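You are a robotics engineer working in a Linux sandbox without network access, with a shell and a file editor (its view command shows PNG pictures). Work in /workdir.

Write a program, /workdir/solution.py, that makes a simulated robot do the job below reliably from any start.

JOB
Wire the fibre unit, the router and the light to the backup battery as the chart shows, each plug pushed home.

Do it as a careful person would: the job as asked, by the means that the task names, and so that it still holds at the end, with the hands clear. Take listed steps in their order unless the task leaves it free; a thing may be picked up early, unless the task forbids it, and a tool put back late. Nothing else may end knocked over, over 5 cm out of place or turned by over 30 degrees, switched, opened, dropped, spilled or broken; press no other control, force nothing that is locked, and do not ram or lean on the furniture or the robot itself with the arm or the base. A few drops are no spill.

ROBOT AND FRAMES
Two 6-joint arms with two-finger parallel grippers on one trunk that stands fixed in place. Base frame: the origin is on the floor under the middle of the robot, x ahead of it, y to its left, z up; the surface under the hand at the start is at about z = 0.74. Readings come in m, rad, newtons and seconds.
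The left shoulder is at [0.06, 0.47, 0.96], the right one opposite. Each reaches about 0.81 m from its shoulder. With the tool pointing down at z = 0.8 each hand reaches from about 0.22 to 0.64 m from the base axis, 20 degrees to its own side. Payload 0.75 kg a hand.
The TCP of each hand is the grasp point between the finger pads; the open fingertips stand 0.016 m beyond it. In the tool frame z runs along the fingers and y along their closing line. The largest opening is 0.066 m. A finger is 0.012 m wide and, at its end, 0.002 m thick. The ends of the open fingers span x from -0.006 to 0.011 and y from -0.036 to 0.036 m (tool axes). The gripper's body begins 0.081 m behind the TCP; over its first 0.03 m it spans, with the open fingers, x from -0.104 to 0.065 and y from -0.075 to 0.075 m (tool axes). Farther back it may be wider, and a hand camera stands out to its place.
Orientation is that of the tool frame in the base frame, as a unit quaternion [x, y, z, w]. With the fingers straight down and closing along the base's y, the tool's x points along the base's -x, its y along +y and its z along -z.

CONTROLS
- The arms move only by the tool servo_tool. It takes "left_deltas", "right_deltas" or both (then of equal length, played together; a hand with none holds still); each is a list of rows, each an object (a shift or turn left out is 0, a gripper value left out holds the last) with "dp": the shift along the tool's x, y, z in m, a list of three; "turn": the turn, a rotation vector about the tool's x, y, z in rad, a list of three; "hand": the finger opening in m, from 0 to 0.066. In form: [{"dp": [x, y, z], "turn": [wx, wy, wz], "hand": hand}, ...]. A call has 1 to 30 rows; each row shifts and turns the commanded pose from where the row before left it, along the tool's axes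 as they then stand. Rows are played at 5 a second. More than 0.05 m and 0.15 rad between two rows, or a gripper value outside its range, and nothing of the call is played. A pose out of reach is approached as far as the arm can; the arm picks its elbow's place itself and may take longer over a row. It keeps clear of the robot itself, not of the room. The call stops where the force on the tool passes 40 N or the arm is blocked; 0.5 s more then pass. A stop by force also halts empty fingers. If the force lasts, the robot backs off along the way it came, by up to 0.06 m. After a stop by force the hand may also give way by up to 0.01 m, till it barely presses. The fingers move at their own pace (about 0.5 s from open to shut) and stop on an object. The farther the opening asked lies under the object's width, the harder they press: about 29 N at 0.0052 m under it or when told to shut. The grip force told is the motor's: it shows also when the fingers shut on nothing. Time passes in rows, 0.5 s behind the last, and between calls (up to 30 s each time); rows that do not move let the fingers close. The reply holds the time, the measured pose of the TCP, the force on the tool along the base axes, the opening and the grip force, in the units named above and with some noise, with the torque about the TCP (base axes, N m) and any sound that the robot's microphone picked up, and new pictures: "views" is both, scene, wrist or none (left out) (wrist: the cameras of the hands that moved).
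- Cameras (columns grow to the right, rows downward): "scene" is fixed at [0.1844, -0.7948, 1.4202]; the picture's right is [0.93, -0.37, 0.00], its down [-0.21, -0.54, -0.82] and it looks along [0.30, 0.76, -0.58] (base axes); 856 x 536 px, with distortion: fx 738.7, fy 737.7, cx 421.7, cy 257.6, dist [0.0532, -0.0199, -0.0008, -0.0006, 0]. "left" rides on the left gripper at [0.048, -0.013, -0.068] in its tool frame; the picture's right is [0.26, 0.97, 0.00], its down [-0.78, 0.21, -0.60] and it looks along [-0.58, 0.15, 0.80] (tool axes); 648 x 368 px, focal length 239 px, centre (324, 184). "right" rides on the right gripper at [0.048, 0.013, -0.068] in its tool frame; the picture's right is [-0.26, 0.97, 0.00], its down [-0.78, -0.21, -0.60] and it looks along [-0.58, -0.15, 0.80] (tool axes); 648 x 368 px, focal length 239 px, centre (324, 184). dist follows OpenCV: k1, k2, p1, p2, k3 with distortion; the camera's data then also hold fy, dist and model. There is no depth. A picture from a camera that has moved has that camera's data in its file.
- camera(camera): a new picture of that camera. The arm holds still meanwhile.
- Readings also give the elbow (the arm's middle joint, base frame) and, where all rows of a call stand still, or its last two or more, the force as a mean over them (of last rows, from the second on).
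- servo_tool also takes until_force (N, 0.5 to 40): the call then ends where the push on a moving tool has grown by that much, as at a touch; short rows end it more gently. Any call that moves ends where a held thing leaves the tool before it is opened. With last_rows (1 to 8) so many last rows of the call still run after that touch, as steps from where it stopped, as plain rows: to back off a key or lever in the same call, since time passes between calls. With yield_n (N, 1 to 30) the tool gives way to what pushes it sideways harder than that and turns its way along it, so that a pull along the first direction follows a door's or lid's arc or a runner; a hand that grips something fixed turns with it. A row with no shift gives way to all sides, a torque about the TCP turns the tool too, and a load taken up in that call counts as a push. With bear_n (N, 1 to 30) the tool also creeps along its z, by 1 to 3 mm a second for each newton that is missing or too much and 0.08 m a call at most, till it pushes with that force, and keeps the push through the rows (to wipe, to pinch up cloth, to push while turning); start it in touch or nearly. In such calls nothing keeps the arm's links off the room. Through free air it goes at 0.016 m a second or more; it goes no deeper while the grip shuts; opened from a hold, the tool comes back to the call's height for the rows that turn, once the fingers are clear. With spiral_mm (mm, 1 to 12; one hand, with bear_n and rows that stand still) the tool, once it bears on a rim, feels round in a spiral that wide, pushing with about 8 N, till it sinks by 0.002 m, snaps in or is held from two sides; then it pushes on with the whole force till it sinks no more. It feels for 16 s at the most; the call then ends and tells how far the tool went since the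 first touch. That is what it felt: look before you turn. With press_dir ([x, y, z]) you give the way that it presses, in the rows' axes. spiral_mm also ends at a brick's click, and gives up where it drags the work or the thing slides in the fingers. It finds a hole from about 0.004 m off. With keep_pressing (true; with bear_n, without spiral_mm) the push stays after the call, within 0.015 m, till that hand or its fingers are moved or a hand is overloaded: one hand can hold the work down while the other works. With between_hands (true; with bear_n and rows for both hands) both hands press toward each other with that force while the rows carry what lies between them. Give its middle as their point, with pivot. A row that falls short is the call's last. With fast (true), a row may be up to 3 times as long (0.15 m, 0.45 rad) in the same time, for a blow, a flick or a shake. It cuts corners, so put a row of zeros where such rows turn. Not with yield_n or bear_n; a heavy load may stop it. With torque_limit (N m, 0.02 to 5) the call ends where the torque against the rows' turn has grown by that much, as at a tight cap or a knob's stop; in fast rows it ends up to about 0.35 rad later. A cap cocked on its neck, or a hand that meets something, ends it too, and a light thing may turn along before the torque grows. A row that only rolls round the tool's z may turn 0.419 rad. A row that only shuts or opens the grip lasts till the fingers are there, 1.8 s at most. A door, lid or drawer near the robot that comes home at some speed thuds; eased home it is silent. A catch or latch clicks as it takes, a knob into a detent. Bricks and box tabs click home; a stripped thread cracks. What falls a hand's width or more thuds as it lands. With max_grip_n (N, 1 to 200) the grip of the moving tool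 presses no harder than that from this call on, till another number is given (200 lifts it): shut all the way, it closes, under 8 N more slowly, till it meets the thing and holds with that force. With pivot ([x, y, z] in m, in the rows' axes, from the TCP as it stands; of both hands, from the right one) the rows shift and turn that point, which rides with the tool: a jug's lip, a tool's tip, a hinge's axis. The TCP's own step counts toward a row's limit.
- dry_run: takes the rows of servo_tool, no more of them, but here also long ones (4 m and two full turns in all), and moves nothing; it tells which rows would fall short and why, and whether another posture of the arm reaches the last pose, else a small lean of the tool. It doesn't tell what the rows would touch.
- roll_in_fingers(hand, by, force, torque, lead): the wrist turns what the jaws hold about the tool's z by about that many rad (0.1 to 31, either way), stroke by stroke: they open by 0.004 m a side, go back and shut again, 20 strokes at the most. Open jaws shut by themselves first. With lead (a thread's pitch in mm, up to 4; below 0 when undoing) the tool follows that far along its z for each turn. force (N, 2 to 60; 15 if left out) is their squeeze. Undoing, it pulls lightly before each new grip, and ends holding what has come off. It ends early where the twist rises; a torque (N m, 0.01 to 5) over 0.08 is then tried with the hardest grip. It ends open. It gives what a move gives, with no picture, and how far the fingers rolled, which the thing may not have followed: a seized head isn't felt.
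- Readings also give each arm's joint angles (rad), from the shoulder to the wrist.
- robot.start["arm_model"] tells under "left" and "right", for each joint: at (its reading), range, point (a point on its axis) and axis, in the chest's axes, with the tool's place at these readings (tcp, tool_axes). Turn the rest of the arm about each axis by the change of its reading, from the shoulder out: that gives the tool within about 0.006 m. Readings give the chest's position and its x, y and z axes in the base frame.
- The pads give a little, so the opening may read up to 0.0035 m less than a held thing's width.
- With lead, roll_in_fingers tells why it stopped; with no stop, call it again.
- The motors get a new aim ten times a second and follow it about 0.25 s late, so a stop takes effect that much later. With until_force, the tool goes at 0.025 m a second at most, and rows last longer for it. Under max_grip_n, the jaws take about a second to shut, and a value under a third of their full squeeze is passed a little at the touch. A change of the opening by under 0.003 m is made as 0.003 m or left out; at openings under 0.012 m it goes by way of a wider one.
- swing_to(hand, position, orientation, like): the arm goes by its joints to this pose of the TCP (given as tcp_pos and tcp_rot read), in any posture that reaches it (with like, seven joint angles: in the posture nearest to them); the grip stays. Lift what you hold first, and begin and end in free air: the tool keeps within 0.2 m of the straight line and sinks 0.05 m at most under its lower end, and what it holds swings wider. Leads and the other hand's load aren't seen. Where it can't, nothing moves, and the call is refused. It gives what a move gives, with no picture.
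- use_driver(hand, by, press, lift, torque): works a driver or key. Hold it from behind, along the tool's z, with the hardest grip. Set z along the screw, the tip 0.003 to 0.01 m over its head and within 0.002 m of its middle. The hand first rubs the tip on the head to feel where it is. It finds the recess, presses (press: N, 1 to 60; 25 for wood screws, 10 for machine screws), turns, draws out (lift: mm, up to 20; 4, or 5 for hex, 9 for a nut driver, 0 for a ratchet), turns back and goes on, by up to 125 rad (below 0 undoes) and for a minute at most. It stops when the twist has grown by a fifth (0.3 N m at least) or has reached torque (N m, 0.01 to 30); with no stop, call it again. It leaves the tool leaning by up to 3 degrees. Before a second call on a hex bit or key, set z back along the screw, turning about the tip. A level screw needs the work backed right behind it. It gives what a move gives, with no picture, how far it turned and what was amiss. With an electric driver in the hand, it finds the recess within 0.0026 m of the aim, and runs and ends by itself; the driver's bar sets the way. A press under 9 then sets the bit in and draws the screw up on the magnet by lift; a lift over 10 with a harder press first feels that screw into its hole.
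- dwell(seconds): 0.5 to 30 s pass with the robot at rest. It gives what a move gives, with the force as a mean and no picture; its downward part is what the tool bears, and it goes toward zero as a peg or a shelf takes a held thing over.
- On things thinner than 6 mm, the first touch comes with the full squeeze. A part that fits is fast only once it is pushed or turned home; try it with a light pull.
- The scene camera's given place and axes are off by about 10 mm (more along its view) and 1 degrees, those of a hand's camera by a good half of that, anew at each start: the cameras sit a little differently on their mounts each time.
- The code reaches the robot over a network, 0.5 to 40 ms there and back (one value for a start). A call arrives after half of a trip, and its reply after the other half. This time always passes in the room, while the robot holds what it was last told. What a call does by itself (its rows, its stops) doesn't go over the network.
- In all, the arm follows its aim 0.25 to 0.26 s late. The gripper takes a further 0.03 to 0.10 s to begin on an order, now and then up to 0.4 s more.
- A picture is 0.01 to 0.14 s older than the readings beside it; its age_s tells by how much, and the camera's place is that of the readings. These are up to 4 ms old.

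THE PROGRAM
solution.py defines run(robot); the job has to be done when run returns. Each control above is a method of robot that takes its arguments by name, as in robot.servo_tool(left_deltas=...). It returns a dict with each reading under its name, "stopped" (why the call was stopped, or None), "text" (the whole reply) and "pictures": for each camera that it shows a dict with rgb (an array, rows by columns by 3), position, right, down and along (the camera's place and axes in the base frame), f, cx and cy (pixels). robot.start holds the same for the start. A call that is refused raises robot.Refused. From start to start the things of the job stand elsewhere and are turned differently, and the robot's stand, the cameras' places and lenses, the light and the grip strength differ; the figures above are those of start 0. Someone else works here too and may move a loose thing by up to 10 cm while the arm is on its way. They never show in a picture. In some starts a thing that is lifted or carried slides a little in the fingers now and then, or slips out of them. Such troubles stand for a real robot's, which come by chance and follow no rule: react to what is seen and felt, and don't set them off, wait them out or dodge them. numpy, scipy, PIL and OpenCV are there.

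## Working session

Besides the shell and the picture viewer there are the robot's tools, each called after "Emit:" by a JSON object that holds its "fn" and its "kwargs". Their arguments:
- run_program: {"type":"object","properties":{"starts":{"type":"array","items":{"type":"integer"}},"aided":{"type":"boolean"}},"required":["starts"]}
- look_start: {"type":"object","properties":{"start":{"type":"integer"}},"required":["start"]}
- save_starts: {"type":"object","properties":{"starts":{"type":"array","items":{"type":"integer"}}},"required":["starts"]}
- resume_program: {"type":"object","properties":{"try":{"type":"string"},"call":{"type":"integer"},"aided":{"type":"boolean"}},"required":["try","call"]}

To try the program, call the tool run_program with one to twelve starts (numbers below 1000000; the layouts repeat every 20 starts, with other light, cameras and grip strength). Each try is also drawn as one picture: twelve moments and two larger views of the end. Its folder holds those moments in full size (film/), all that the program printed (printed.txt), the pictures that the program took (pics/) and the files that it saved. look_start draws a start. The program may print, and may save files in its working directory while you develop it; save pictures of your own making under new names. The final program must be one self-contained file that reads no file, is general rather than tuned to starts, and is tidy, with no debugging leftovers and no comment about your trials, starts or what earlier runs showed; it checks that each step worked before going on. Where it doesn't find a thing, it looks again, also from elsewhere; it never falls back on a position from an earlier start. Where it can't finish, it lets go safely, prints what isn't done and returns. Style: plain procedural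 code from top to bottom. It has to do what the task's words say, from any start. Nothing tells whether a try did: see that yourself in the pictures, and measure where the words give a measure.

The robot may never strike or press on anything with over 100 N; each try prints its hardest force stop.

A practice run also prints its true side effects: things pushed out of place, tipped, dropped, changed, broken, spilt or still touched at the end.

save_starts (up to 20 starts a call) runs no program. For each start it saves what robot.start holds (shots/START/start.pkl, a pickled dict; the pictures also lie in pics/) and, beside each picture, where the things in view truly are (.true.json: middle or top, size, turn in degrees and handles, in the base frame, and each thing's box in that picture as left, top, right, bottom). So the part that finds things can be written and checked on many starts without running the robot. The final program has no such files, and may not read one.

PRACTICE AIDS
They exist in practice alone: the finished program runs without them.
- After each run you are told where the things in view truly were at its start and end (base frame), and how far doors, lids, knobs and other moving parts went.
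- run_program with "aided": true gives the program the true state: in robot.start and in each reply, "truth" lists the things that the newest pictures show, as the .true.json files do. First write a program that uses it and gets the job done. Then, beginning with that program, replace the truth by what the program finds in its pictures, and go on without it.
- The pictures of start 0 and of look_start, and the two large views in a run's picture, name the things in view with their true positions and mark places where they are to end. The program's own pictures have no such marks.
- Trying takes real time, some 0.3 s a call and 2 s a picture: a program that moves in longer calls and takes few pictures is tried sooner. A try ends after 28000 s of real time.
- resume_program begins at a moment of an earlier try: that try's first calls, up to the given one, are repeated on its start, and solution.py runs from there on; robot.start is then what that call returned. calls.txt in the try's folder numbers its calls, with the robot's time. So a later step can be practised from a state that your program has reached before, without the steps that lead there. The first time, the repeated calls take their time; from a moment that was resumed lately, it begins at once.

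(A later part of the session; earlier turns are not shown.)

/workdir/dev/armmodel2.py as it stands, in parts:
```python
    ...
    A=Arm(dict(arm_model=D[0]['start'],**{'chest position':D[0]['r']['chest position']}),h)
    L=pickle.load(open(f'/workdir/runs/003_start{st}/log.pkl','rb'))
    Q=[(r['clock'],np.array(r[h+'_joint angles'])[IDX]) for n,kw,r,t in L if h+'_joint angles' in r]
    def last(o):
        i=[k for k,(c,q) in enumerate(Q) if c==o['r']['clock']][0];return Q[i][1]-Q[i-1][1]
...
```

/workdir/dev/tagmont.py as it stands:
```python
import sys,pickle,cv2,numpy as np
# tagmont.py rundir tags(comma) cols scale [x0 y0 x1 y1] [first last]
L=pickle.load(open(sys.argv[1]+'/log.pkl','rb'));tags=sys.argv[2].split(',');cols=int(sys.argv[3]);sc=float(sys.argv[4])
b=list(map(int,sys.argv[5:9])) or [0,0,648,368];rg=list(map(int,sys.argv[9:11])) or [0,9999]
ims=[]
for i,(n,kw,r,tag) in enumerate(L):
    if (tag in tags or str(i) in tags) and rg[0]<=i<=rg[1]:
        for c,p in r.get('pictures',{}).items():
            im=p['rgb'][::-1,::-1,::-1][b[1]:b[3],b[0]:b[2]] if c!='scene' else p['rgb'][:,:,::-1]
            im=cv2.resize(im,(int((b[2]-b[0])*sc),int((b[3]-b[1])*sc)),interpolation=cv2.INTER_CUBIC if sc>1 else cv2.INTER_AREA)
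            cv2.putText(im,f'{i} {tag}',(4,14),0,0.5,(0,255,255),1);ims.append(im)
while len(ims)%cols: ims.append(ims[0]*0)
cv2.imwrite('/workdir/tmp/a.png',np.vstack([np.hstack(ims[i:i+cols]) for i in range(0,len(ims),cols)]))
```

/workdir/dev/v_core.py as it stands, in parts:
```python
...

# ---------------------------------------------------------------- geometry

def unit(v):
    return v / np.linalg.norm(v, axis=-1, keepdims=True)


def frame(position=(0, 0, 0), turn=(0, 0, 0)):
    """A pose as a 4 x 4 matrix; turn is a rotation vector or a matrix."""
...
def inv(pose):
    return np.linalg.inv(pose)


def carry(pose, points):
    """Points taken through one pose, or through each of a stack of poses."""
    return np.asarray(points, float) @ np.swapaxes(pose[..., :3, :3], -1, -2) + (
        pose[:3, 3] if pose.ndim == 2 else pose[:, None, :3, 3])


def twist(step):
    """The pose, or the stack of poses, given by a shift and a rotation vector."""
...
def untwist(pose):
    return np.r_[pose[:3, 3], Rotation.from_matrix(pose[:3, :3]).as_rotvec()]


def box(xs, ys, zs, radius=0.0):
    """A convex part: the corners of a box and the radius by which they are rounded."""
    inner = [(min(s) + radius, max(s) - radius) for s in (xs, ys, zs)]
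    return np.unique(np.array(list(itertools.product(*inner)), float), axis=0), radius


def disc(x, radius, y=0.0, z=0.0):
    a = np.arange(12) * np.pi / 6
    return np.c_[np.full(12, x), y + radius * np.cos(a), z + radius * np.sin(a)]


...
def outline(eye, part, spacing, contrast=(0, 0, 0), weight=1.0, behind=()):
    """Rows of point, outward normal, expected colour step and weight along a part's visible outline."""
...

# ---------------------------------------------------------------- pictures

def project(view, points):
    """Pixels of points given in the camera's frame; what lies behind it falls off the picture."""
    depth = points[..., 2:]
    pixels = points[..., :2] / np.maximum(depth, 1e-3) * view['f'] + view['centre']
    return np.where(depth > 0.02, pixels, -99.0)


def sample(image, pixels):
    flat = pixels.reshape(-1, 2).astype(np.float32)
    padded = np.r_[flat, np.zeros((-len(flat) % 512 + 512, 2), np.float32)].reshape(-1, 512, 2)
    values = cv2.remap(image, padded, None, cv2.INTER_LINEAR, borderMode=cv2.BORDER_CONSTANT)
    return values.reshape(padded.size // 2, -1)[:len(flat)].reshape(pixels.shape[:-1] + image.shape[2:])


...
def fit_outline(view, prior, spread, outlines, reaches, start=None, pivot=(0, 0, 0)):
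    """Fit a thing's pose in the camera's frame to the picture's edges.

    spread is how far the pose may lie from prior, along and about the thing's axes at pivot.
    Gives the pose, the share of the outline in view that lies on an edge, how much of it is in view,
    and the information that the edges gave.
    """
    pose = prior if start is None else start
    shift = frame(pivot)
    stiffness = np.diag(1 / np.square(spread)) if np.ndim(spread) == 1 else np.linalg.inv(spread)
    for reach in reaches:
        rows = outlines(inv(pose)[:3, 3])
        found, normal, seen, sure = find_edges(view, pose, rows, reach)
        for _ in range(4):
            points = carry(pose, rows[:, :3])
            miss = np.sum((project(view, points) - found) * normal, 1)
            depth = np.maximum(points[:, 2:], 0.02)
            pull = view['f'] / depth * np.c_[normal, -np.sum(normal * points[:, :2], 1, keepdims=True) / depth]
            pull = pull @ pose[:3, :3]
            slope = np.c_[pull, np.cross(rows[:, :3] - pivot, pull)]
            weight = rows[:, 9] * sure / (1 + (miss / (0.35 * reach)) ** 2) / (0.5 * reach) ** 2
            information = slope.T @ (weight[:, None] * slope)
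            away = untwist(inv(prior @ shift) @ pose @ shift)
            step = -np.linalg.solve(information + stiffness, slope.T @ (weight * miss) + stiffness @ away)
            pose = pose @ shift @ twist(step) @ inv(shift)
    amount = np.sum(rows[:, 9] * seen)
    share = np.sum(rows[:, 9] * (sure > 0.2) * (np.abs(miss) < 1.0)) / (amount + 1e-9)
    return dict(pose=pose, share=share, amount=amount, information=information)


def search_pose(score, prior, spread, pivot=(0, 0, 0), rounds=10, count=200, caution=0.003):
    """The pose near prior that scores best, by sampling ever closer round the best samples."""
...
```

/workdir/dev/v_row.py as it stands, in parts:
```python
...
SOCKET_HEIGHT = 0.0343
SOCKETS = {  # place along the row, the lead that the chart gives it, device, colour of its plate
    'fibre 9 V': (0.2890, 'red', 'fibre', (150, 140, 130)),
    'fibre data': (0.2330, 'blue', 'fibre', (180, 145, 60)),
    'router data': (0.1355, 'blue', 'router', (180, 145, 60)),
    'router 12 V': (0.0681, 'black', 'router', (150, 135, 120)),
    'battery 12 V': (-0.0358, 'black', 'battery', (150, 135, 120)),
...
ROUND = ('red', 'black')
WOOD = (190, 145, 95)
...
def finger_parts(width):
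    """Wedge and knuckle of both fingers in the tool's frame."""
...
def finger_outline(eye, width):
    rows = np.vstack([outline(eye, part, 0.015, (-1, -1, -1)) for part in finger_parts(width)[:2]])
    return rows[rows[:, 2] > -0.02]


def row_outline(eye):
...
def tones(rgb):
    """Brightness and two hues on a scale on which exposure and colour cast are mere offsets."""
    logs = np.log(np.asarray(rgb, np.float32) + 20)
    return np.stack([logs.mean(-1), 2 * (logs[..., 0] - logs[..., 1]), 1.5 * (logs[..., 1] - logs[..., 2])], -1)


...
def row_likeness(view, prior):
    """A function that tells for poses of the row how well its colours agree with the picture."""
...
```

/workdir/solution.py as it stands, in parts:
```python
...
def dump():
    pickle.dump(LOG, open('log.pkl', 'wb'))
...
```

```bash
cd /workdir/dev; cat > v_arm.py <<'E'


# ---------------------------------------------------------------- the arms
# The joints' readings are off by fixed amounts. Each arm keeps a belief of those, of the row's place in the
# base frame and of a small local error, and every picture of the row corrects it. All goals are true poses
# of the tool in the row's frame.
JOINTS = [0, 1, 3, 4, 5, 6]
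ROW, OFFSETS, LOCAL = slice(0, 4), slice(4, 10), slice(10, 16)
FIRST_BELIEF = np.r_[0.55, 0.0, 0.74, np.zeros(13)]
FIRST_DOUBT = np.r_[0.06, 0.06, 0.004, 0.02, 0.015, 0.015, 0.015, 0.04, 0.04, 0.05, [0.0012] * 3, [0.006] * 3]
PLAY = np.array([0.004, 0.016, 0.007, 0.003, 0.003, 0.003])  # how far friction lets each joint trail its aim
WIDE = 0.066


def new_arm(robot, hand):
    start = robot.start
    model = start['arm_model'][hand]
    chest = frame(start['chest position'], np.transpose(start['chest axes']))
    arm = dict(robot=robot, hand=hand, side=1 if hand == 'left' else -1,
               at=np.array(model['at'])[JOINTS], limits=np.array(model['range'])[JOINTS],
               points=carry(chest, model['point'])[JOINTS], axes=unit(np.array(model['axis'])[JOINTS]) @ chest[:3, :3].T,
               tool=chest @ frame(model['tcp'], np.transpose(model['tool_axes'])),
               belief=FIRST_BELIEF.copy(), doubt=np.diag(FIRST_DOUBT ** 2), play=PLAY.copy(), lean=np.zeros(6))
    take_readings(arm, start)
    picture = start['pictures'][hand]
    camera = frame(picture['position'], np.transpose([picture['right'], picture['down'], picture['along']]))
    arm.update(aim=arm['joints'], looked_from=tool_pose(arm), mount=inv(camera) @ forward(arm, arm['joints'])[0])
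    return arm


def forward(arm, joints):
    """The tool's pose in the base frame at these joint angles, and its derivative."""
    turn, shift, axes, points = np.eye(3), np.zeros(3), [], []
    for axis, point, angle in zip(arm['axes'], arm['points'], joints - arm['at']):
        axes.append(turn @ axis)
        points.append(turn @ point + shift)
        turn = turn @ cv2.Rodrigues(axis * angle)[0]
        shift = points[-1] - turn @ point
    pose = np.r_[np.c_[turn, shift], [[0, 0, 0, 1]]] @ arm['tool']
    return pose, np.c_[np.cross(axes, pose[:3, 3] - points), axes].T


def inverse(arm, pose, joints):
    """The joint angles near the given ones that put the tool at a pose in the base frame, or None."""
    for _ in range(25):
        now, slope = forward(arm, joints)
        miss = np.r_[pose[:3, 3] - now[:3, 3], cv2.Rodrigues(pose[:3, :3] @ now[:3, :3].T)[0].ravel()]
        if np.abs(miss).max() < 2e-5:
            return joints
        step = np.linalg.solve(slope.T @ slope + 1e-6 * np.eye(6), slope.T @ miss)
        joints = np.clip(joints + step / max(1, np.abs(step).max() / 0.4), *arm['limits'].T)
    return None


def take_readings(arm, reply):
    hand = arm['hand']
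    joints = np.array(reply[hand + '_joint angles'])[JOINTS]
    pose, slope = forward(arm, joints)
    miss = np.r_[reply[hand + '_tcp_pos'] - pose[:3, 3], 0, 0, 0]
    arm['joints'] = joints + np.linalg.solve(slope.T @ slope + 1e-4 * np.eye(6), slope.T @ miss)
    arm['width'] = reply[hand + '_grip_width']
    arm['force'] = np.array(reply[hand + '_contact_force'])


def row_pose(belief):
    return frame(belief[:3], (0, 0, belief[3]))


def tool_pose(arm, belief=None):
    belief = arm['belief'] if belief is None else belief
    return inv(row_pose(belief)) @ forward(arm, arm['joints'] + belief[OFFSETS])[0] @ twist(belief[LOCAL])


def joints_for(arm, pose, near):
    """The readings at which the tool truly stands at a pose, or None."""
    belief = arm['belief']
    joints = inverse(arm, row_pose(belief) @ pose @ inv(twist(belief[LOCAL])), near + belief[OFFSETS])
    return None if joints is None else joints - belief[OFFSETS]


def hand_pose(position, yaw=0.0, tilt=0.0, roll=0.0):
    """The fingers pointing down, tilted toward the heading yaw and rolled about it, with the camera behind."""
    return frame(position, Rotation.from_euler('ZXY', (yaw, roll, np.pi - tilt)).as_matrix())


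def shifted(pose, shift):
    return frame(shift) @ pose


def between(first, last, step=0.025):
    """Poses along the straight way from one pose to another, without the first."""
    shift, turn = last[:3, 3] - first[:3, 3], untwist(inv(first) @ last)[3:]
    count = int(max(np.linalg.norm(shift) / step, np.linalg.norm(turn) / 0.1)) + 1
    return [shifted(first @ frame(turn=turn * t), shift * t) for t in np.arange(1, count + 1) / count]


def through(poses, step=0.025):
    return [pose for first, last in zip(poses, poses[1:]) for pose in between(first, last, step)]


def servo(arm, rows, **options):
    reply = arm['robot'].servo_tool(**{arm['hand'] + '_deltas': rows}, **options)
    take_readings(arm, reply)
    if reply['stopped'] or 'bear_n' in options:
        arm.update(aim=arm['joints'], lean=np.zeros(6))
    return reply


def drive(arm, poses, grip=None, free=True, **options):
    """Take the tool through poses, leading each joint by its play; in free air, learn that play."""
    joints, lean, aims, leans = arm['joints'], arm['lean'], [arm['aim']], []
    goal, driven = joints, np.zeros(6, bool)
    for pose in poses:
        goal = joints_for(arm, pose, goal)
        if goal is None:
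            raise Trouble('a pose is out of reach')
        moves = np.abs(goal - joints) > 0.0012
        lean = np.where(moves, np.sign(goal - joints), lean)
        joints, driven = np.where(moves, goal, joints), driven | moves
        aims.append(np.where(moves, goal + lean * arm['play'], aims[-1]))
    aimed = through([forward(arm, aim)[0] for aim in aims], 0.048, 0.145)
    steps = [untwist(inv(a) @ b) for a, b in zip([forward(arm, aims[0])[0]] + aimed, aimed)]
    rows = [{'dp': step[:3].tolist(), 'turn': step[3:].tolist()} for step in steps] + [{}] * free
    if grip is not None:
        rows[0]['hand'] = grip
    arm.update(aim=aims[-1], lean=lean)
    for first in range(0, len(rows), 30):
        reply = servo(arm, rows[first:first + 30], **options)
        if reply['stopped']:
            return reply
    if free:
        short = np.clip(joints - arm['joints'], -0.03, 0.03) * driven * 0.4
        arm.update(aim=arm['aim'] - short, play=np.clip(arm['play'] + lean * short, 0.001, 0.04))
    return reply


def move(arm, *poses, step=0.025, grip=None):
    """Go through free air by straight lines."""
    reply = drive(arm, through([tool_pose(arm), *poses], step), grip)
    if reply['stopped']:
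        raise Trouble(reply['stopped'])


def settle(arm, pose, tolerance=0.0008, tries=4):
    for _ in range(tries):
        miss = untwist(inv(pose) @ tool_pose(arm))
        if np.linalg.norm(miss[:3]) < tolerance and np.linalg.norm(miss[3:]) < 0.015:
            return
        move(arm, pose)


def set_grip(arm, width):
    servo(arm, [{'hand': width}, {}])
E
python3 - <<'E'
import re
s=open('/workdir/dev/v_arm.py').read()
s=s.replace("def between(first, last, step=0.025):","def between(first, last, step, angle):").replace("np.linalg.norm(turn) / 0.1))","np.linalg.norm(turn) / angle))")
s=s.replace("def through(poses, step=0.025):","def through(poses, step=0.025, angle=0.1):").replace("between(first, last, step)]","between(first, last, step, angle)]")
s=s.replace("joints, lean, aims, leans = arm['joints'], arm['lean'], [arm['aim']], []","joints, lean, aims = arm['joints'], arm['lean'], [arm['aim']]")
open('/workdir/dev/v_arm.py','w').write(s)
s=open('/workdir/dev/v_core.py').read()
s=s.replace("# ---------------------------------------------------------------- geometry\n","Trouble = RuntimeError  # a step that did not go as planned\n\n\n# ---------------------------------------------------------------- geometry\n")
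open('/workdir/dev/v_core.py','w').write(s)
E
cat > v_plug.py <<'E'


# A plug's frame lies in the middle of its body's front: x the way it goes in, z up.
BODY_LENGTH, BODY_HEIGHT, BOOT_LENGTH, CABLE_RADIUS = 0.028, 0.013, 0.0115, 0.00225
PLUGS = {  # width of the body; length, width and height of the tip; colour step at its outline against wood
    'red': (0.013, 0.010, 0.0052, 0.0052, (0, -1, -0.3)),
    'black': (0.013, 0.010, 0.0052, 0.0052, (-1, -1, -0.5)),
    'white': (0.017, 0.009, 0.0123, 0.0046, (-0.5, 0, 1)),
    'blue': (0.016, 0.012, 0.012, 0.0077, (-1, -0.3, 0.5))}
PLUG_MIDDLE = (-0.014, 0, 0)


def plug_parts(lead):
    """Body, tip, boot and the first bit of cable."""
    width, length, across, up, _ = PLUGS[lead]
    back = -BODY_LENGTH - BOOT_LENGTH
    tip = box((-0.003, length), (-across / 2, across / 2), (-up / 2, up / 2), 0.0005)
    if lead in ROUND:
        tip = np.r_[disc(0, across / 2), disc(length, across / 2)], 0.0
    return [box((-BODY_LENGTH, 0), (-width / 2, width / 2), (-BODY_HEIGHT / 2, BODY_HEIGHT / 2), 0.0017), tip,
            (np.r_[disc(-BODY_LENGTH, 0.0043), disc(back, 0.0026)], 0.0),
            (np.r_[disc(back, CABLE_RADIUS), disc(back - 0.012, CABLE_RADIUS)], 0.0)]


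PLUG_PARTS = {lead: plug_parts(lead) for lead in PLUGS}


def plug_outline(eye, lead):
    body, tip, boot, cable = PLUG_PARTS[lead]
    step = PLUGS[lead][4]
    return np.vstack([outline(eye, body, 0.012, step, 1.0, [tip, boot] if eye[0] > 0 else [boot]),
                      outline(eye, tip, 0.012, (0, 0, 0), 0.7, [body]), outline(eye, boot, 0.012, step, 0.7, [body, cable])])


def lead_likeness(rgb, lead):
    """How much each pixel has a lead's colour, from 0 to 1, judged against the table's wood."""
    def above(value, limit, softness):
        return 0.5 + 0.5 * np.tanh((value - limit) / (2 * softness))
    logs = np.log(rgb + 8)
    wooden = (logs[..., 0] - logs[..., 2] > 0.35) & (logs[..., 0] - logs[..., 1] < 0.45) & (rgb[..., 0] > 90)
    red, green, blue = np.moveaxis(logs - (np.median(logs[wooden], 0) if wooden.any() else np.log(WOOD)), -1, 0)
    if lead == 'red':
        return above(red - green, 0.35, 0.07)
    if lead == 'blue':
        return above(blue - red, 1.05, 0.1)
    if lead == 'white':
        return above(blue - red, 0.28, 0.05) * above(green, -0.6, 0.1) * above(red - blue, -1, 0.1)
    return above(-green, 0.85, 0.12) * above(blue - red, 0.1, 0.07) * above(red - blue, -1, 0.1)
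E
cat > v_see.py <<'E'


# ---------------------------------------------------------------- looking

def silhouette(view, pose, parts, margin=2):
    mask = np.zeros(view['rgb'].shape[:2], np.uint8)
    for corners, radius in parts:
        points = carry(pose, corners)
        pixels = points[:, :2] / np.maximum(points[:, 2:], 0.003) * view['f'] + view['centre']
        hull = cv2.convexHull(np.round(pixels).astype(np.int32))
        cv2.fillConvexPoly(mask, hull, 1)
        cv2.polylines(mask, [hull], True, 1, int(2 * (margin + radius * view['f'] / max(points[:, 2].mean(), 0.02))) + 1)
    return mask > 0


def look(arm, hidden=()):
    """A picture of the hand's camera; clear marks what neither the fingers nor the hidden parts cover."""
    picture = servo(arm, [{}], views='wrist')['pictures'][arm['hand']]
    view = dict(rgb=cv2.GaussianBlur(picture['rgb'].astype(np.float32), (0, 0), 0.6), f=picture['f'],
                centre=np.array([picture['cx'], picture['cy']]) - 0.5)
    view['inside'] = np.pad(np.ones(np.subtract(view['rgb'].shape[:2], 4), np.float32), 2)
    view['clear'] = view['inside'] * ~silhouette(view, arm['mount'], finger_parts(arm['width']) + list(hidden))
    return view


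def camera_pose(arm, belief=None):
    """The row's frame as the hand's camera sees it."""
    return arm['mount'] @ inv(tool_pose(arm, belief))


def find_mount(arm):
    """Find how the camera sits on the hand from the fingers' outline at two openings."""
    given, eye = arm['mount'], inv(arm['mount'])[:3, 3]
    shots = []
    for width in (0.022, 0.05):
        set_grip(arm, width)
        view = look(arm)
        shots.append((dict(view, clear=view['inside']), arm['width'], cv2.GaussianBlur(tones(view['rgb'])[..., 0], (0, 0), 1.5)))

    def score(poses):
        total = 0
        for view, width, brightness in shots:
            rows = finger_outline(eye, width)
            outer, inner = (sample(brightness, project(view, carry(poses, rows[:, :3] + gap * rows[:, 3:6]))) for gap in (0.0015, -0.0015))
            total = total + np.clip(outer - inner, -1, 1).mean(1) / len(shots)
        return total

    spread = np.array([0.005] * 3 + [0.008] * 3)
    pose = search_pose(score, given, spread, eye, rounds=14, count=300)
    prior, doubt, shares = given, np.diag(spread ** 2), []
    for view, width, _ in shots:
        fit = fit_outline(view, prior, doubt, lambda seen_from: finger_outline(seen_from, width), (4, 3, 2, 1.5, 1, 1), pose, eye)
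        pose = prior = fit['pose']
        doubt = np.linalg.inv(np.linalg.inv(doubt) + fit['information'])
        shares.append(fit['share'])
    if min(shares) > 0.6:
        arm['mount'] = pose
    return min(shares) > 0.6


def find_row(arm, view):
    """Seek the row all over the table, without a belief of where it stands."""
    places = np.array(list(itertools.product(np.arange(0.44, 0.68, 0.008), np.arange(-0.16, 0.161, 0.008))))
    prior = camera_pose(arm)
    scores = row_likeness(view, prior)(prior @ twist(np.c_[places - arm['belief'][:2], np.zeros((len(places), 4))]))
    arm['belief'][:2] = places[scores.argmax()]
    arm['doubt'] = np.diag(np.r_[0.015, 0.015, FIRST_DOUBT[2:]] ** 2)
    return sight_row(arm, view)


def sight_row(arm, view):
    """Correct the arm's belief by the devices in a picture; tells whether they were recognised."""
    moved = untwist(inv(arm['looked_from']) @ tool_pose(arm))
    keep = np.ones(16)
    keep[LOCAL] = np.exp(-0.08 - np.linalg.norm(moved[:3]) / 0.25 - np.linalg.norm(moved[3:]) / 1.5)
    belief = arm['belief'] * keep
    doubt = arm['doubt'] * np.outer(keep, keep) + np.diag((1 - keep ** 2) * FIRST_DOUBT ** 2)
    prior, pivot = camera_pose(arm, belief), tool_pose(arm, belief)[:3, 3]

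    def change(pose):
        return untwist(frame(-pivot) @ inv(prior) @ pose @ frame(pivot))

    slope = np.transpose([change(camera_pose(arm, belief + 1e-5 * step)) / 1e-5 for step in np.eye(16)])
    spread = slope @ doubt @ slope.T
    fit = fit_outline(view, prior, spread, row_outline, (4, 3, 2, 1.5, 1, 1), None, pivot)
    if fit['share'] < 0.8 and fit['amount'] > 15:
        start = search_pose(row_likeness(view, prior), prior, spread * 2, pivot)
        fit = max(fit, fit_outline(view, prior, spread, row_outline, (6, 4, 3, 2, 1.5, 1, 1), start, pivot), key=lambda f: f['share'])
    recognised = fit['share'] > 0.6 and fit['amount'] > 15
    if recognised:
        belief = belief + doubt @ slope.T @ np.linalg.solve(spread, change(fit['pose']))
        gain = doubt @ slope.T @ fit['information'] @ np.linalg.inv(np.eye(6) + spread @ fit['information'])
        doubt = doubt - gain @ slope @ doubt
    arm.update(belief=belief, doubt=(doubt + doubt.T) / 2)
    arm['looked_from'] = tool_pose(arm)
    return recognised


def sight_plug(arm, view, lead, guess, spread):
    """Fit a plug near a guessed pose. Gives its pose in the row's frame and how well it fits."""
    camera = camera_pose(arm)
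    prior = camera @ guess
    likeness = cv2.GaussianBlur(lead_likeness(view['rgb'], lead), (0, 0), 1.2) * view['clear']
    body, _, boot, _ = PLUG_PARTS[lead]
    rows = outline(inv(prior)[:3, 3], body, 0.01, behind=[boot])
    inner = np.r_[rows[:, :3] - 0.002 * rows[:, 3:6], [(x, 0, 0) for x in np.linspace(-0.042, -0.004, 20)]]
    outer = rows[:, :3] + 0.003 * rows[:, 3:6]

    def score(poses):
        return sample(likeness, project(view, carry(poses, inner))).mean(1) - sample(likeness, project(view, carry(poses, outer))).mean(1)

    start = search_pose(score, prior, spread, PLUG_MIDDLE)
    fit = fit_outline(view, prior, spread, lambda eye: plug_outline(eye, lead), (3, 2, 2, 1.5, 1, 1), start, PLUG_MIDDLE)
    return dict(fit, pose=inv(camera) @ fit['pose'], likeness=score(fit['pose'][None])[0])
E
cat > hooks.py <<'E'


# ================================================================ development harness (not part of the final program)
import pickle, time, traceback, copy, types
np.set_printoptions(precision=4, suppress=True, linewidth=220)
LOG = []; OUT = open('out.txt', 'w', buffering=1); TRUTH = {}
def say(*a):
    print(len(LOG) - 1, *a, file=OUT)
def mm(pose):
    return np.r_[pose[:3, 3] * 1e3, np.degrees(Rotation.from_matrix(pose[:3, :3]).as_euler('ZYX'))].round(1)
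def wrap(robot):
    LOG.append(['start', {}, robot.start, ''])
    def caller(name):
        def call(**kw):
            r = getattr(robot, name)(**kw)
            LOG.append([name, kw, r, ''])
            odd = {k: v for k, v in r.items() if not k.startswith(('left', 'right', 'chest', 'text', 'truth', 'pictures', 'clock', 'taken')) and v is not None}
            if odd: say('   >', name, {k: v for k, v in kw.items() if 'deltas' not in k}, odd)
            return r
        return call
    return types.SimpleNamespace(start=robot.start, Refused=robot.Refused, **{n: caller(n) for n in ('servo_tool', 'camera', 'dry_run', 'swing_to', 'dwell')})
def tag(t): LOG[-1][3] = t
def snap(arm): return copy.deepcopy({k: v for k, v in arm.items() if k != 'robot'})
NOTES = []
def note(kind, arm, **kw): NOTES.append(dict(kind=kind, index=len(LOG) - 1, arm=snap(arm), **kw))
_run = run
def run(robot):
    t = time.time()
    try:
        _run(wrap(robot))
    except BaseException:
        say(traceback.format_exc()); print(traceback.format_exc()[-400:])
    say('real', round(time.time() - t), 'cpu', round(time.process_time()))
    pickle.dump(LOG, open('log.pkl', 'wb')); pickle.dump(NOTES, open('notes.pkl', 'wb'))
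E
cat > e5.py <<'E'


def base(arm, p, yaw=0.0, tilt=0.0):
    return inv(row_pose(arm['belief'])) @ hand_pose(p, yaw, tilt)
def park(arm):
    move(arm, base(arm, (0.30, arm['side'] * 0.36, 1.0)))
def prepare(arm):
    s = arm['side']
    move(arm, base(arm, (0.31, s * 0.2, 0.93), 0, -0.2))
    say('mount', find_mount(arm), mm(inv(arm['mount'])))
    set_grip(arm, WIDE)
    move(arm, base(arm, (0.36, s * 0.12, 0.92), 0, 0.35))
    say('row', find_row(arm, look(arm)), arm['belief']); tag('row')
    for p, yaw, tilt in (((-0.12, s * 0.22, 0.11), -s * 0.3, 0.4), ((-0.10, s * 0.08, 0.09), s * 0.7, 0.4), ((-0.11, s * 0.06, 0.10), -s * 0.9, 0.3)):
        move(arm, hand_pose(p, yaw, tilt))
        say('row', sight_row(arm, look(arm)), arm['belief']); tag('row')
def true_plug(arm, lead, k):
    for n, kw, r, t in LOG[::-1]:
        P = [t for t in r.get('truth', []) if t['name'] == lead + ' plug']
        if len(P) == 2: break
    t = max(P, key=lambda t: k * t['centre'][1])
    return inv(row_pose(arm['belief'])) @ frame(t['centre'], (0, 0, np.radians(t['yaw'] + 90))) @ frame((0.013, 0, 0))
def heading(pose):
    return np.arctan2(pose[1, 0], pose[0, 0])
def grasp_pose(plug, tilt):
    tool = hand_pose((0, 0, 0), heading(plug), tilt)
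    corner = carry(tool, [(-0.0012, 0, 0.0161), (0.0085, 0, 0.0164)])
    mid = carry(plug, [(-0.0125, 0, 0)])[0]
    # the pads' axis passes through mid
    pad = carry(tool, [(0.003, 0, 0.010)])[0]
    p = mid - pad
    p[2] = -corner[:, 2].min() + 0.001
    return shifted(tool, p)
def pick(arm, lead, plug, tilt):
    g = grasp_pose(plug, tilt)
    here = tool_pose(arm)
    move(arm, hand_pose((*here[:2, 3], 0.13), 0, tilt), hand_pose((*g[:2, 3], 0.13), 0, tilt), shifted(g, (0, 0, 0.09)), shifted(g, (0, 0, 0.05)), grip=0.04)
    for height, spread in ((0.025, [.01, .01, .002, .03, .03, .12]), (0.012, [.003, .003, .002, .03, .03, .05])):
        view = look(arm); tag('pre'); ok = sight_row(arm, view)
        fit = sight_plug(arm, view, lead, plug, spread); plug = fit['pose']
        say('plug', ok, mm(plug), round(fit['share'], 2), round(fit['amount']), round(fit['likeness'], 2))
        g = grasp_pose(plug, tilt)
        settle(arm, shifted(g, (0, 0, height)))
        say('settled', mm(inv(shifted(g, (0, 0, height))) @ tool_pose(arm)), arm['play'])
        plug = frame((*plug[:2, 3], 0.0065), (0, 0, heading(plug)))
    move(arm, g, step=0.004, grip=0.03)
    say('down', mm(inv(g) @ tool_pose(arm)), arm['force']); settle(arm, g, tries=2); say('down', mm(inv(g) @ tool_pose(arm)), arm['force'])
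    set_grip(arm, 0.0)
    held = inv(tool_pose(arm)) @ plug
    say('grip', arm['width'], mm(held), arm['force'])
    held = frame((held[0, 3], 0, held[2, 3]), (0, np.arctan2(-held[2, 0], held[0, 0]), 0))
    move(arm, shifted(g, (0, 0, 0.05)))
    return held
def socket_pose(name, gap):
    return frame((-gap, SOCKETS[name][0], SOCKET_HEIGHT))
def bring(arm, lead, name, held):
    tip = PLUGS[lead][1]
    parts = [(carry(held, c), r) for c, r in PLUG_PARTS[lead]]
    move(arm, shifted(socket_pose(name, 0.06) @ inv(held), (0, 0, 0.025)))
    for gap, up in ((0.03, 0.01), (0.015, 0.0), (0.005, 0.0)):
        view = look(arm, parts); tag('held'); before = tool_pose(arm); ok = sight_row(arm, view); note('held', arm, lead=lead, held=held)
        say('row', ok, mm(inv(before) @ tool_pose(arm)))
        goal = shifted(socket_pose(name, tip + gap) @ inv(held), (0, 0, up))
        move(arm, goal, step=0.005); say('at', mm(tool_pose(arm) @ held @ inv(socket_pose(name, 0))) , mm(inv(socket_pose(name, 0)) @ tool_pose(arm) @ held))
    view = look(arm, parts); tag('held'); before = tool_pose(arm); ok = sight_row(arm, view); say('row', ok, mm(inv(before) @ tool_pose(arm)))
def where(arm, name, held):
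    return mm(inv(socket_pose(name, 0)) @ tool_pose(arm) @ held)
def run(robot):
    arms = {h: new_arm(robot, h) for h in ('left', 'right')}
    for h, o, jobs in (('left', 'right', (('blue', 1, 'fibre data'), ('red', 1, 'fibre 9 V'))), ('right', 'left', (('white', -1, 'light 5 V'),))):
        arm = arms[h]; park(arms[o]); prepare(arm)
        for lead, k, name in jobs:
            held = pick(arm, lead, true_plug(arm, lead, k), 0.45)
            bring(arm, lead, name, held)
            tip = PLUGS[lead][1]
            for gap in (tip + 0.003, tip + 0.0015):
                move(arm, socket_pose(name, gap) @ inv(held)); say('near', where(arm, name, held), arm['force'])
            gap = tip + 0.0015
            for i in range(14):
                gap -= 0.002
                r = drive(arm, [socket_pose(name, gap) @ inv(held)], free=False) if i == 0 else servo(arm, [{'dp': (held[:3, 0] * 0.002).tolist()}])
                say('push', round(gap * 1e3, 1), where(arm, name, held), arm['force'])
                if i: arm['aim'] = inverse(arm, forward(arm, arm['aim'])[0] @ frame(held[:3, 0] * 0.002), arm['aim']) if not r['stopped'] else arm['aim']
                if r['stopped'] or arm['force'][0] < -33: break
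            look(arm); tag('in')
            drive(arm, [tool_pose(arm) @ frame(-held[:3, 0] * 0.001)], free=False); say('relax', where(arm, name, held), arm['force'])
            set_grip(arm, 0.03); look(arm); tag('in')
            move(arm, shifted(tool_pose(arm), (-0.02, 0, 0.04)), grip=0.05)
            view = look(arm); tag('in'); sight_row(arm, view)
            fit = sight_plug(arm, view, lead, socket_pose(name, 0), [.004, .002, .002, .03, .03, .03]); note('in', arm, lead=lead, name=name)
            say('seen', mm(inv(socket_pose(name, 0)) @ fit['pose']), fit['share'], fit['likeness'])
            move(arm, shifted(tool_pose(arm), (-0.03, 0, 0.05)))
E
cat > build.sh <<'E'
#!/bin/sh
# build.sh main.py [hooks]  -> ../solution.py
cd /workdir/dev; cat v_core.py v_row.py v_plug.py v_arm.py v_see.py "$@" > ../solution.py; python3 -m py_compile ../solution.py
E
chmod +x build.sh; ./build.sh e5.py hooks.py
```

```text
(no output)
```

Emit:
{"fn": "run_program", "kwargs": {"starts": [0], "aided": true}}

```text
start 0: the program ran to its end; ended at 198 s after 155 calls; force stops 0; side effects: none; picture: runs/006_start0/film.png
truly, at the start (base frame, m): blue lead middle [0.396, 0.12, 0.743]; blue plug middle [0.381, 0.257, 0.746], turned 6.0 degrees; blue plug middle [0.411, -0.016, 0.746], turned -174.0 degrees; black lead middle [0.436, -0.028, 0.743]; black plug middle [0.468, 0.114, 0.746], turned -12.0 degrees; black plug middle [0.405, -0.171, 0.746], turned 168.0 degrees; red lead middle [0.337, 0.008, 0.742]; red plug middle [0.289, 0.26, 0.746], turned 11.0 degrees; red plug middle [0.384, -0.243, 0.746], turned -169.0 degrees; white lead middle [0.44, -0.108, 0.744]; white plug middle [0.439, 0.037, 0.747], turned 6.0 degrees; white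 plug middle [0.427, -0.253, 0.746], turned 173.0 degrees
truly, at the end (base frame, m): blue lead middle [0.401, 0.128, 0.743]; blue plug middle [0.473, 0.239, 0.746], turned -49.0 degrees; blue plug middle [0.396, -0.002, 0.746], turned -163.0 degrees; black lead middle [0.436, -0.028, 0.743]; black plug middle [0.468, 0.114, 0.746], turned -12.0 degrees; black plug middle [0.405, -0.171, 0.746], turned 168.0 degrees; red lead middle [0.371, 0.065, 0.743]; red plug middle [0.484, 0.251, 0.768], turned -85.0 degrees; red plug middle [0.373, -0.184, 0.746], turned -171.0 degrees; white lead middle [0.385, -0.222, 0.744]; white plug middle [0.379, -0.088, 0.747], turned -18.0 degrees; white plug middle [0.481, -0.308, 0.746], turned -104.0 degrees; wiring chart middle [0.77, -0.206, 0.873], turned -80.0 degrees
```

```bash
cd /workdir; cat $(ls -d runs/* | tail -1)/out.txt | cut -c1-220
```

```text
6 mount True [ 50.9 -16.1 -65.3  75.   -0.1 -36.5]
9 row True [ 0.5144 -0.0318  0.7414  0.0077  0.0024  0.0005  0.0027 -0.0217 -0.0377 -0.0133  0.0001  0.0001  0.0001  0.0011 -0.0013  0.0002]
11 row True [ 0.5141 -0.0322  0.7414  0.0059  0.0009  0.      0.0018 -0.0181 -0.0385 -0.0176 -0.0001  0.     -0.0001  0.     -0.0028 -0.001 ]
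13 row True [ 0.5151 -0.0334  0.7413  0.0028 -0.0016  0.0029 -0.0015 -0.0178 -0.0403 -0.0231 -0.0007  0.0003  0.0003  0.0007 -0.0003 -0.0003]
15 row True [ 0.5156 -0.0339  0.7418  0.0022 -0.002   0.0029 -0.0027 -0.0184 -0.041  -0.0248  0.0001  0.0001  0.0001  0.     -0.0026  0.0013]
18 plug False [-125.8  307.1    1.6   96.5    0.3   -0.2] 1.0 53 0.98
20 settled [ 0.3 -0.5  0.5 -0.1 -0.2 -0.2] [0.0058 0.0185 0.0101 0.005  0.0014 0.0021]
21 plug False [-126.3  307.3    1.8   96.8   -0.3    1. ] 0.85 60 0.97
25 settled [-1.1  0.5  0.3 -0.2 -0.1  0.1] [0.005  0.0203 0.0051 0.0051 0.0037 0.0014]
26 down [-2.   1.   2.3 -0.2 -0.2 -0.4] [-7.8  5.5  3.8]
28 down [-0.1 -0.1  0.3 -0.1  0.  -0.2] [-7.2  5.9  2.1]
29 grip 0.0148 [  -6.8   -0.1   17.4 -179.5  -25.5  179.6] [-6.3  5.4  2.8]
32 row True [-1.  -1.   0.7  0.1 -0.2  0.1]
33 at [-44.5   1.3   6.2  -0.3   0.3   0.4] [-43.    1.    7.9  -0.3   0.3   0.4]
34 row True [ 0.7  0.  -1.1 -0.  -0.   0. ]
35 at [-28.7   0.    1.1  -0.3   0.1  -0.4] [-27.6   0.2  -0.4  -0.3   0.1  -0.4]
36 row True [ 0.1  0.  -0.1 -0.1 -0.2 -0.1]
37 at [-15.7  -1.4   0.9   0.3  -0.1  -0.2] [-16.8  -1.3  -0.    0.3  -0.1  -0.2]
38 row True [ 0.2 -0.4 -0.2 -0.1 -0.   0. ]
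39 near [-14.9   0.3   0.2   0.1   0.    0.1] [-5.7  3.4  3.3]
40 near [-14.2   1.   -0.8   0.1  -0.1   0.1] [-7.1  3.9  3.3]
41 push 11.5 [-11.1  -0.7  -0.1  -0.3   0.2  -0.2] [-7.6  6.1  2. ]
42 push 9.5 [-10.6  -0.8   0.   -0.2   0.4  -0.2] [-11.9   6.6   4.7]
43 push 7.5 [-10.5  -1.    0.   -0.    0.5  -0.2] [-17.2   9.8   8.5]
44 push 5.5 [-10.4  -1.1  -0.   -0.1   0.7  -0. ] [-21.9  10.9   9.9]
45 push 3.5 [-10.   -1.3  -0.   -0.1   1.    0.1] [-27.1  12.8  12.2]
46 push 1.5 [-9.9 -1.4 -0.5 -0.1  1.1  0.3] [-27.7  13.5  15.1]
47 push -0.5 [-9.7 -1.8 -1.8 -0.3  1.2  0.4] [-30.5  13.8  13.3]
48 push -2.5 [-9.4 -1.8 -4.  -0.4  1.6  0.7] [-32.   14.8  12.6]
49 push -4.5 [-9.3 -1.6 -6.1 -0.2  1.8  0.7] [-33.1  14.8  11.3]
51 relax [-9.4 -1.5 -7.2 -0.2  1.8  0.5] [ 7.3 -4.2 -3.9]
55 seen [-2.6  0.9  0.5 -0.4  0.4 -0.1] 0.34490238610965507 -1.5221798e-05
58 plug False [-218.8  310.4    1.7  101.2   -0.     1.5] 0.9 50 0.99
62 settled [ 0.9 -0.6 -0.2 -0.   0.2 -0.1] [0.0027 0.0197 0.0056 0.0029 0.0025 0.0061]
63 plug False [-218.9  310.6    1.7  101.1    0.5    2. ] 0.68 53 0.99
67 settled [-0.4 -0.3  0.   0.2 -0.2  0.2] [0.0029 0.0204 0.0059 0.001  0.0022 0.0029]
68 down [ 0.2 -0.1 -0.8  0.1 -0.   0.2] [-3.1  3.   4.5]
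69 down [-0.  -0.6 -0.3 -0.3  0.1 -0.2] [-3.9  4.   4.1]
70 grip 0.0121 [  -7.2    0.7   17.7 -179.5  -25.8  179.8] [-5.9  5.7  4.9]
73 row True [ 0.1 -0.5 -0.5 -0.  -0.1 -0. ]
74 at [-41.1   0.3  10.   -0.1   0.2   0.1] [-40.4   0.3  10.5  -0.1   0.2   0.1]
75 row True [ 0.3 -0.  -0.1 -0.   0.1 -0. ]
76 at [-24.9  -0.4  -0.1   0.    0.1  -0.1] [-24.9  -0.4  -0.7   0.    0.1  -0.1]
77 row True [-0.1 -0.2 -0.2  0.1  0.1  0.1]
78 at [-15.2  -0.6   1.2   0.2   0.2  -0.2] [-16.3  -0.5   0.1   0.2   0.2  -0.2]
79 row True [ 0.  -0.2  0.   0.1  0.  -0. ]
80 near [-12.7   0.5  -0.2   0.2  -0.    0.2] [-7.7  4.7  3. ]
81 near [-12.   -0.8  -0.2  -0.2   0.2   0. ] [-6.9  4.3  2.9]
82 push 9.5 [-9.3  0.2  0.3  0.2 -0.  -0.4] [-7.   2.6  2.9]
83 push 7.5 [-7.3 -0.5  0.6  0.2 -0.2 -0.4] [-9.7  6.2  3.5]
84 push 5.5 [-5.9 -0.6  0.2  0.3 -0.  -0.4] [-13.    6.5   5. ]
85 push 3.5 [-5.5 -0.7  0.3  0.4  0.  -0.3] [-15.1   8.6   7. ]
86 push 1.5 [-5.3 -0.8  0.2  0.3  0.2 -0.2] [-19.2   6.4   8.5]
87 push -0.5 [-5.1 -0.9  0.1  0.4  0.3 -0.1] [-25.3   9.6  13.6]
88 push -2.5 [-4.9 -0.9 -0.2  0.4  0.5  0. ] [-29.1  11.2  15. ]
89 push -4.5 [-4.2 -0.9 -1.9  0.4  0.8  0.1] [-31.4  12.   14.9]
90 push -6.5 [-3.8 -1.1 -3.6  0.6  1.   0.1] [-31.7  11.6  14.4]
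91 push -8.5 [-3.1 -0.9 -5.3  0.5  1.2  0.2] [-34.3  10.9  13.2]
93 relax [-3.3 -0.6 -5.7  0.6  1.1 -0.1] [ 5.3 -1.6 -0.3]
97 seen [-7.1 -1.3 -3.1  1.3 -0.2  0.9] 0.4868078140516895 0.8561817
104 mount True [ 44.8   7.  -66.3 105.2  -0.1 -36.8]
107 row True [ 0.5103 -0.0363  0.7413  0.005  -0.0087  0.0007 -0.0025  0.0335 -0.0411  0.076  -0.     -0.      0.0001 -0.001  -0.0001  0.0011]
109 row True [ 0.5106 -0.0373  0.7425  0.0013 -0.0067 -0.0011 -0.0016  0.0298 -0.0401  0.0833 -0.      0.0003  0.0003 -0.0008 -0.0014  0.0005]
111 row True [ 0.5115 -0.0367  0.7424 -0.0013 -0.0045  0.0008 -0.0027  0.0242 -0.0405  0.0923 -0.0003 -0.0004 -0.0001 -0.0014 -0.0022  0.0013]
113 row True [ 0.5119 -0.0366  0.7427  0.0001 -0.0053 -0.0001 -0.003   0.0246 -0.0409  0.0895 -0.0002  0.0001 -0.0003  0.0013 -0.0018  0.0002]
116 plug True [ -78.6 -229.4    2.3  -96.8    2.4   -0. ] 1.0 49 0.78
118 settled [ 0.4  0.6  0.1 -0.2  0.1 -0.2] [0.001  0.014  0.0057 0.0054 0.0054 0.0038]
119 plug False [ -78.4 -228.8    3.4  -96.9    1.4    0.2] 0.89 63 0.82
123 settled [-0.8 -1.   1.4  0.  -0.3  0.5] [0.001  0.0174 0.0036 0.001  0.0053 0.0027]
124 down [-1.6  0.  -2.8  0.5  0.1 -0.1] [-10.5  -7.9   8.6]
126 down [ 0.   1.4 -2.4  1.   0.3 -0.6] [-11.6  -7.3  13.8]
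127 grip 0.016 [ -7.2  -1.5  20.3 179.3 -25.6 179.3] [-8.4 -5.3 14. ]
130 row True [-0.4  1.3  0.3 -0.  -0.  -0.2]
131 at [-44.5  -1.7   0.4   0.2   1.3  -0.4] [-42.9  -1.4   2.1   0.2   1.3  -0.4]
132 row True [ 0.1  0.3  0.2 -0.1  0.   0. ]
133 at [-26.7  -1.   -4.1   0.2   0.3  -0.4] [-25.4  -0.7  -2.1   0.2   0.3  -0.4]
134 row True [ 0.1 -0.3 -0.7  0.  -0.  -0.1]
135 at [-16.6   0.3  -2.    0.1   0.5  -0.1] [-15.7   0.4  -1.7   0.1   0.5  -0.1]
136 row True [ 0.2  0.1  0.1 -0.   0.1  0. ]
137 near [-13.    0.1  -0.6  -0.2   0.2   0. ] [-6.5 -2.1  3.2]
138 near [-10.5  -0.8  -0.1   0.1   0.   -0. ] [-5.8 -2.6  3.3]
139 push 8.5 [-9.2 -0.3 -0.4  0.1  0.   0. ] [-7.6 -3.9  2.8]
140 push 6.5 [-7.6  0.4  0.3  0.2 -0.1  0.1] [-7.3 -3.   3.2]
141 push 4.5 [-7.1  0.9 -1.5  0.3  0.1  0.1] [-12.1  -5.3   4.1]
142 push 2.5 [-7.   1.  -1.8  0.4  0.3 -0. ] [-15.5  -6.    5. ]
143 push 0.5 [-7.   1.1 -2.8  0.1  0.6  0. ] [-17.5  -5.3   6. ]
144 push -1.5 [-7.1  1.7 -3.7 -0.1  0.8 -0.1] [-21.6  -6.1   7.7]
145 push -3.5 [-6.9  2.1 -5.2  0.1  1.  -0.3] [-25.8  -6.    8.3]
146 push -5.5 [-6.8  2.2 -6.2  0.   1.4 -0.5] [-29.7  -6.6   9.4]
147 push -7.5 [-6.6  2.9 -8.   0.   1.6 -0.5] [-31.3  -6.7   9.4]
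148 push -9.5 [-6.4  3.1 -9.6 -0.   2.  -0.7] [-35.8  -7.5  12.1]
150 relax [ -6.9  -1.8 -11.7  -0.4   2.   -0.9] [ 3.   7.4 -5.3]
154 seen [ 1.7 -3.3  0.4 -0.4 -0.1  0. ] 0.18776371307620748 0.15310535
155 real 181 cpu 6
```

```bash
cd /workdir/dev; cat > dv.py <<'E'
# dev viewing helpers: exec the solution parts
import pickle,sys,glob
for f in('v_core','v_row','v_plug','v_arm','v_see'): exec(open(f'/workdir/dev/{f}.py').read())
np.set_printoptions(precision=4, suppress=True, linewidth=220)
def mm(pose): return np.r_[pose[:3, 3] * 1e3, np.degrees(Rotation.from_matrix(pose[:3, :3]).as_euler('ZYX'))].round(1)
def load(run):
    d=glob.glob(f'/workdir/runs/{run}*')[0]
    return pickle.load(open(d+'/log.pkl','rb')),pickle.load(open(d+'/notes.pkl','rb'))
def mkview(L,i,arm,hidden=()):
    picture=L[i][2]['pictures'][arm['hand']]
    view = dict(raw=picture['rgb'],rgb=cv2.GaussianBlur(picture['rgb'].astype(np.float32), (0, 0), 0.6), f=picture['f'],centre=np.array([picture['cx'], picture['cy']]) - 0.5)
    view['inside'] = np.pad(np.ones(np.subtract(view['rgb'].shape[:2], 4), np.float32), 2)
    view['clear'] = view['inside'] * ~silhouette(view, arm['mount'], finger_parts(arm['width']) + list(hidden))
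    return view
def tile(view,c,z,size,sets,label='',gamma=.7):
    w,h=size;c=np.array(c);M=np.array([[-z,0,w/2+z*c[0]],[0,-z,h/2+z*c[1]]])
    im=cv2.warpAffine(view['raw'],M,(w,h),flags=cv2.INTER_CUBIC);im=(255*(im/255.)**gamma).astype(np.uint8)[:,:,::-1].copy()
    for pts,col in sets:
        for u in project(view,pts):cv2.circle(im,tuple(np.round((-(u-c)*z+(w/2,h/2))*16).astype(int)),16,col,-1,cv2.LINE_AA,4)
    cv2.putText(im,label,(4,14),0,.5,(0,255,255),1);return im
def sheet(T,cols,name='a'):
    while len(T)%cols:T.append(T[0]*0)
    cv2.imwrite(f'/workdir/tmp/{name}.png',np.vstack([np.hstack(T[i:i+cols]) for i in range(0,len(T),cols)]))
E
cat > held.py <<'E'
from dv import *
L,N=load(sys.argv[1]);T=[]
for n in N:
    if n['kind']!='held':continue
    a=n['arm'];v=mkview(L,n['index'],a);P=a['mount']@n['held'];C=camera_pose(a)
    T.append(tile(v,project(v,carry(P,[[-.005,0,0]]))[0],3.2,(520,400),[(carry(P,plug_outline(inv(P)[:3,3],n['lead'])[:,:3]),(0,255,0)),(carry(C,row_outline(inv(C)[:3,3])[:,:3]),(255,0,255)),(carry(a['mount'],finger_outline(inv(a['mount'])[:3,3],a['width'])[:,:3]),(0,255,255))],str(n['index'])))
sheet(T,3)
E
python3 held.py 006_start0
```

```text
(no output)
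```

View /workdir/tmp/a.png

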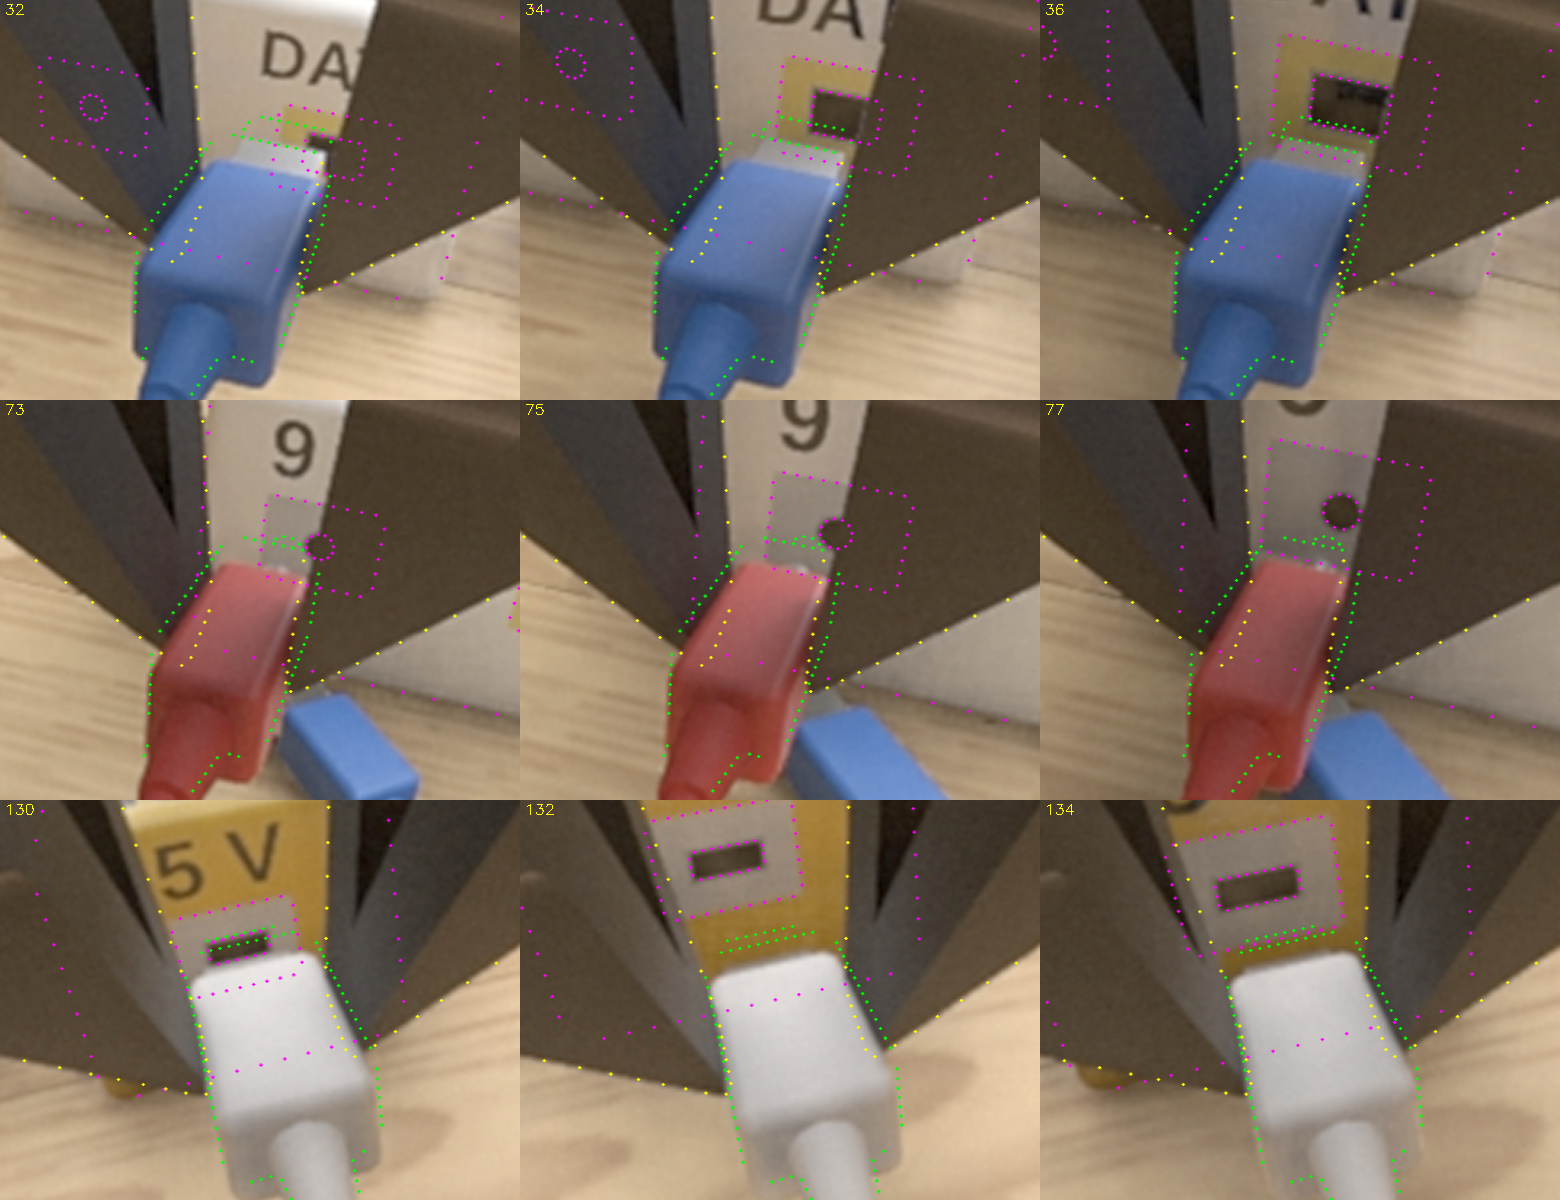

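```bash
cd /workdir; python3 dev/tagmont.py runs/006_start0 pre,in 4 0.62; cp tmp/a.png tmp/b.png; cd dev; python3 - <<'E'
from dv import *
L,N=load('006_start0');T=[]
for n in N:
    if n['kind']!='in':continue
    a=n['arm'];v=mkview(L,n['index'],a);C=camera_pose(a)
    pts=np.array([(0,y,0) for y in np.arange(-.3,.32,.003)])
    T.append(tile(v,(324,184),2,(1296,500),[(carry(C,row_outline(inv(C)[:3,3])[:,:3]),(255,0,255)),(carry(C,pts),(0,255,0))],str(n['index'])))
sheet(T,1)
E
```

```text
(no output)
```

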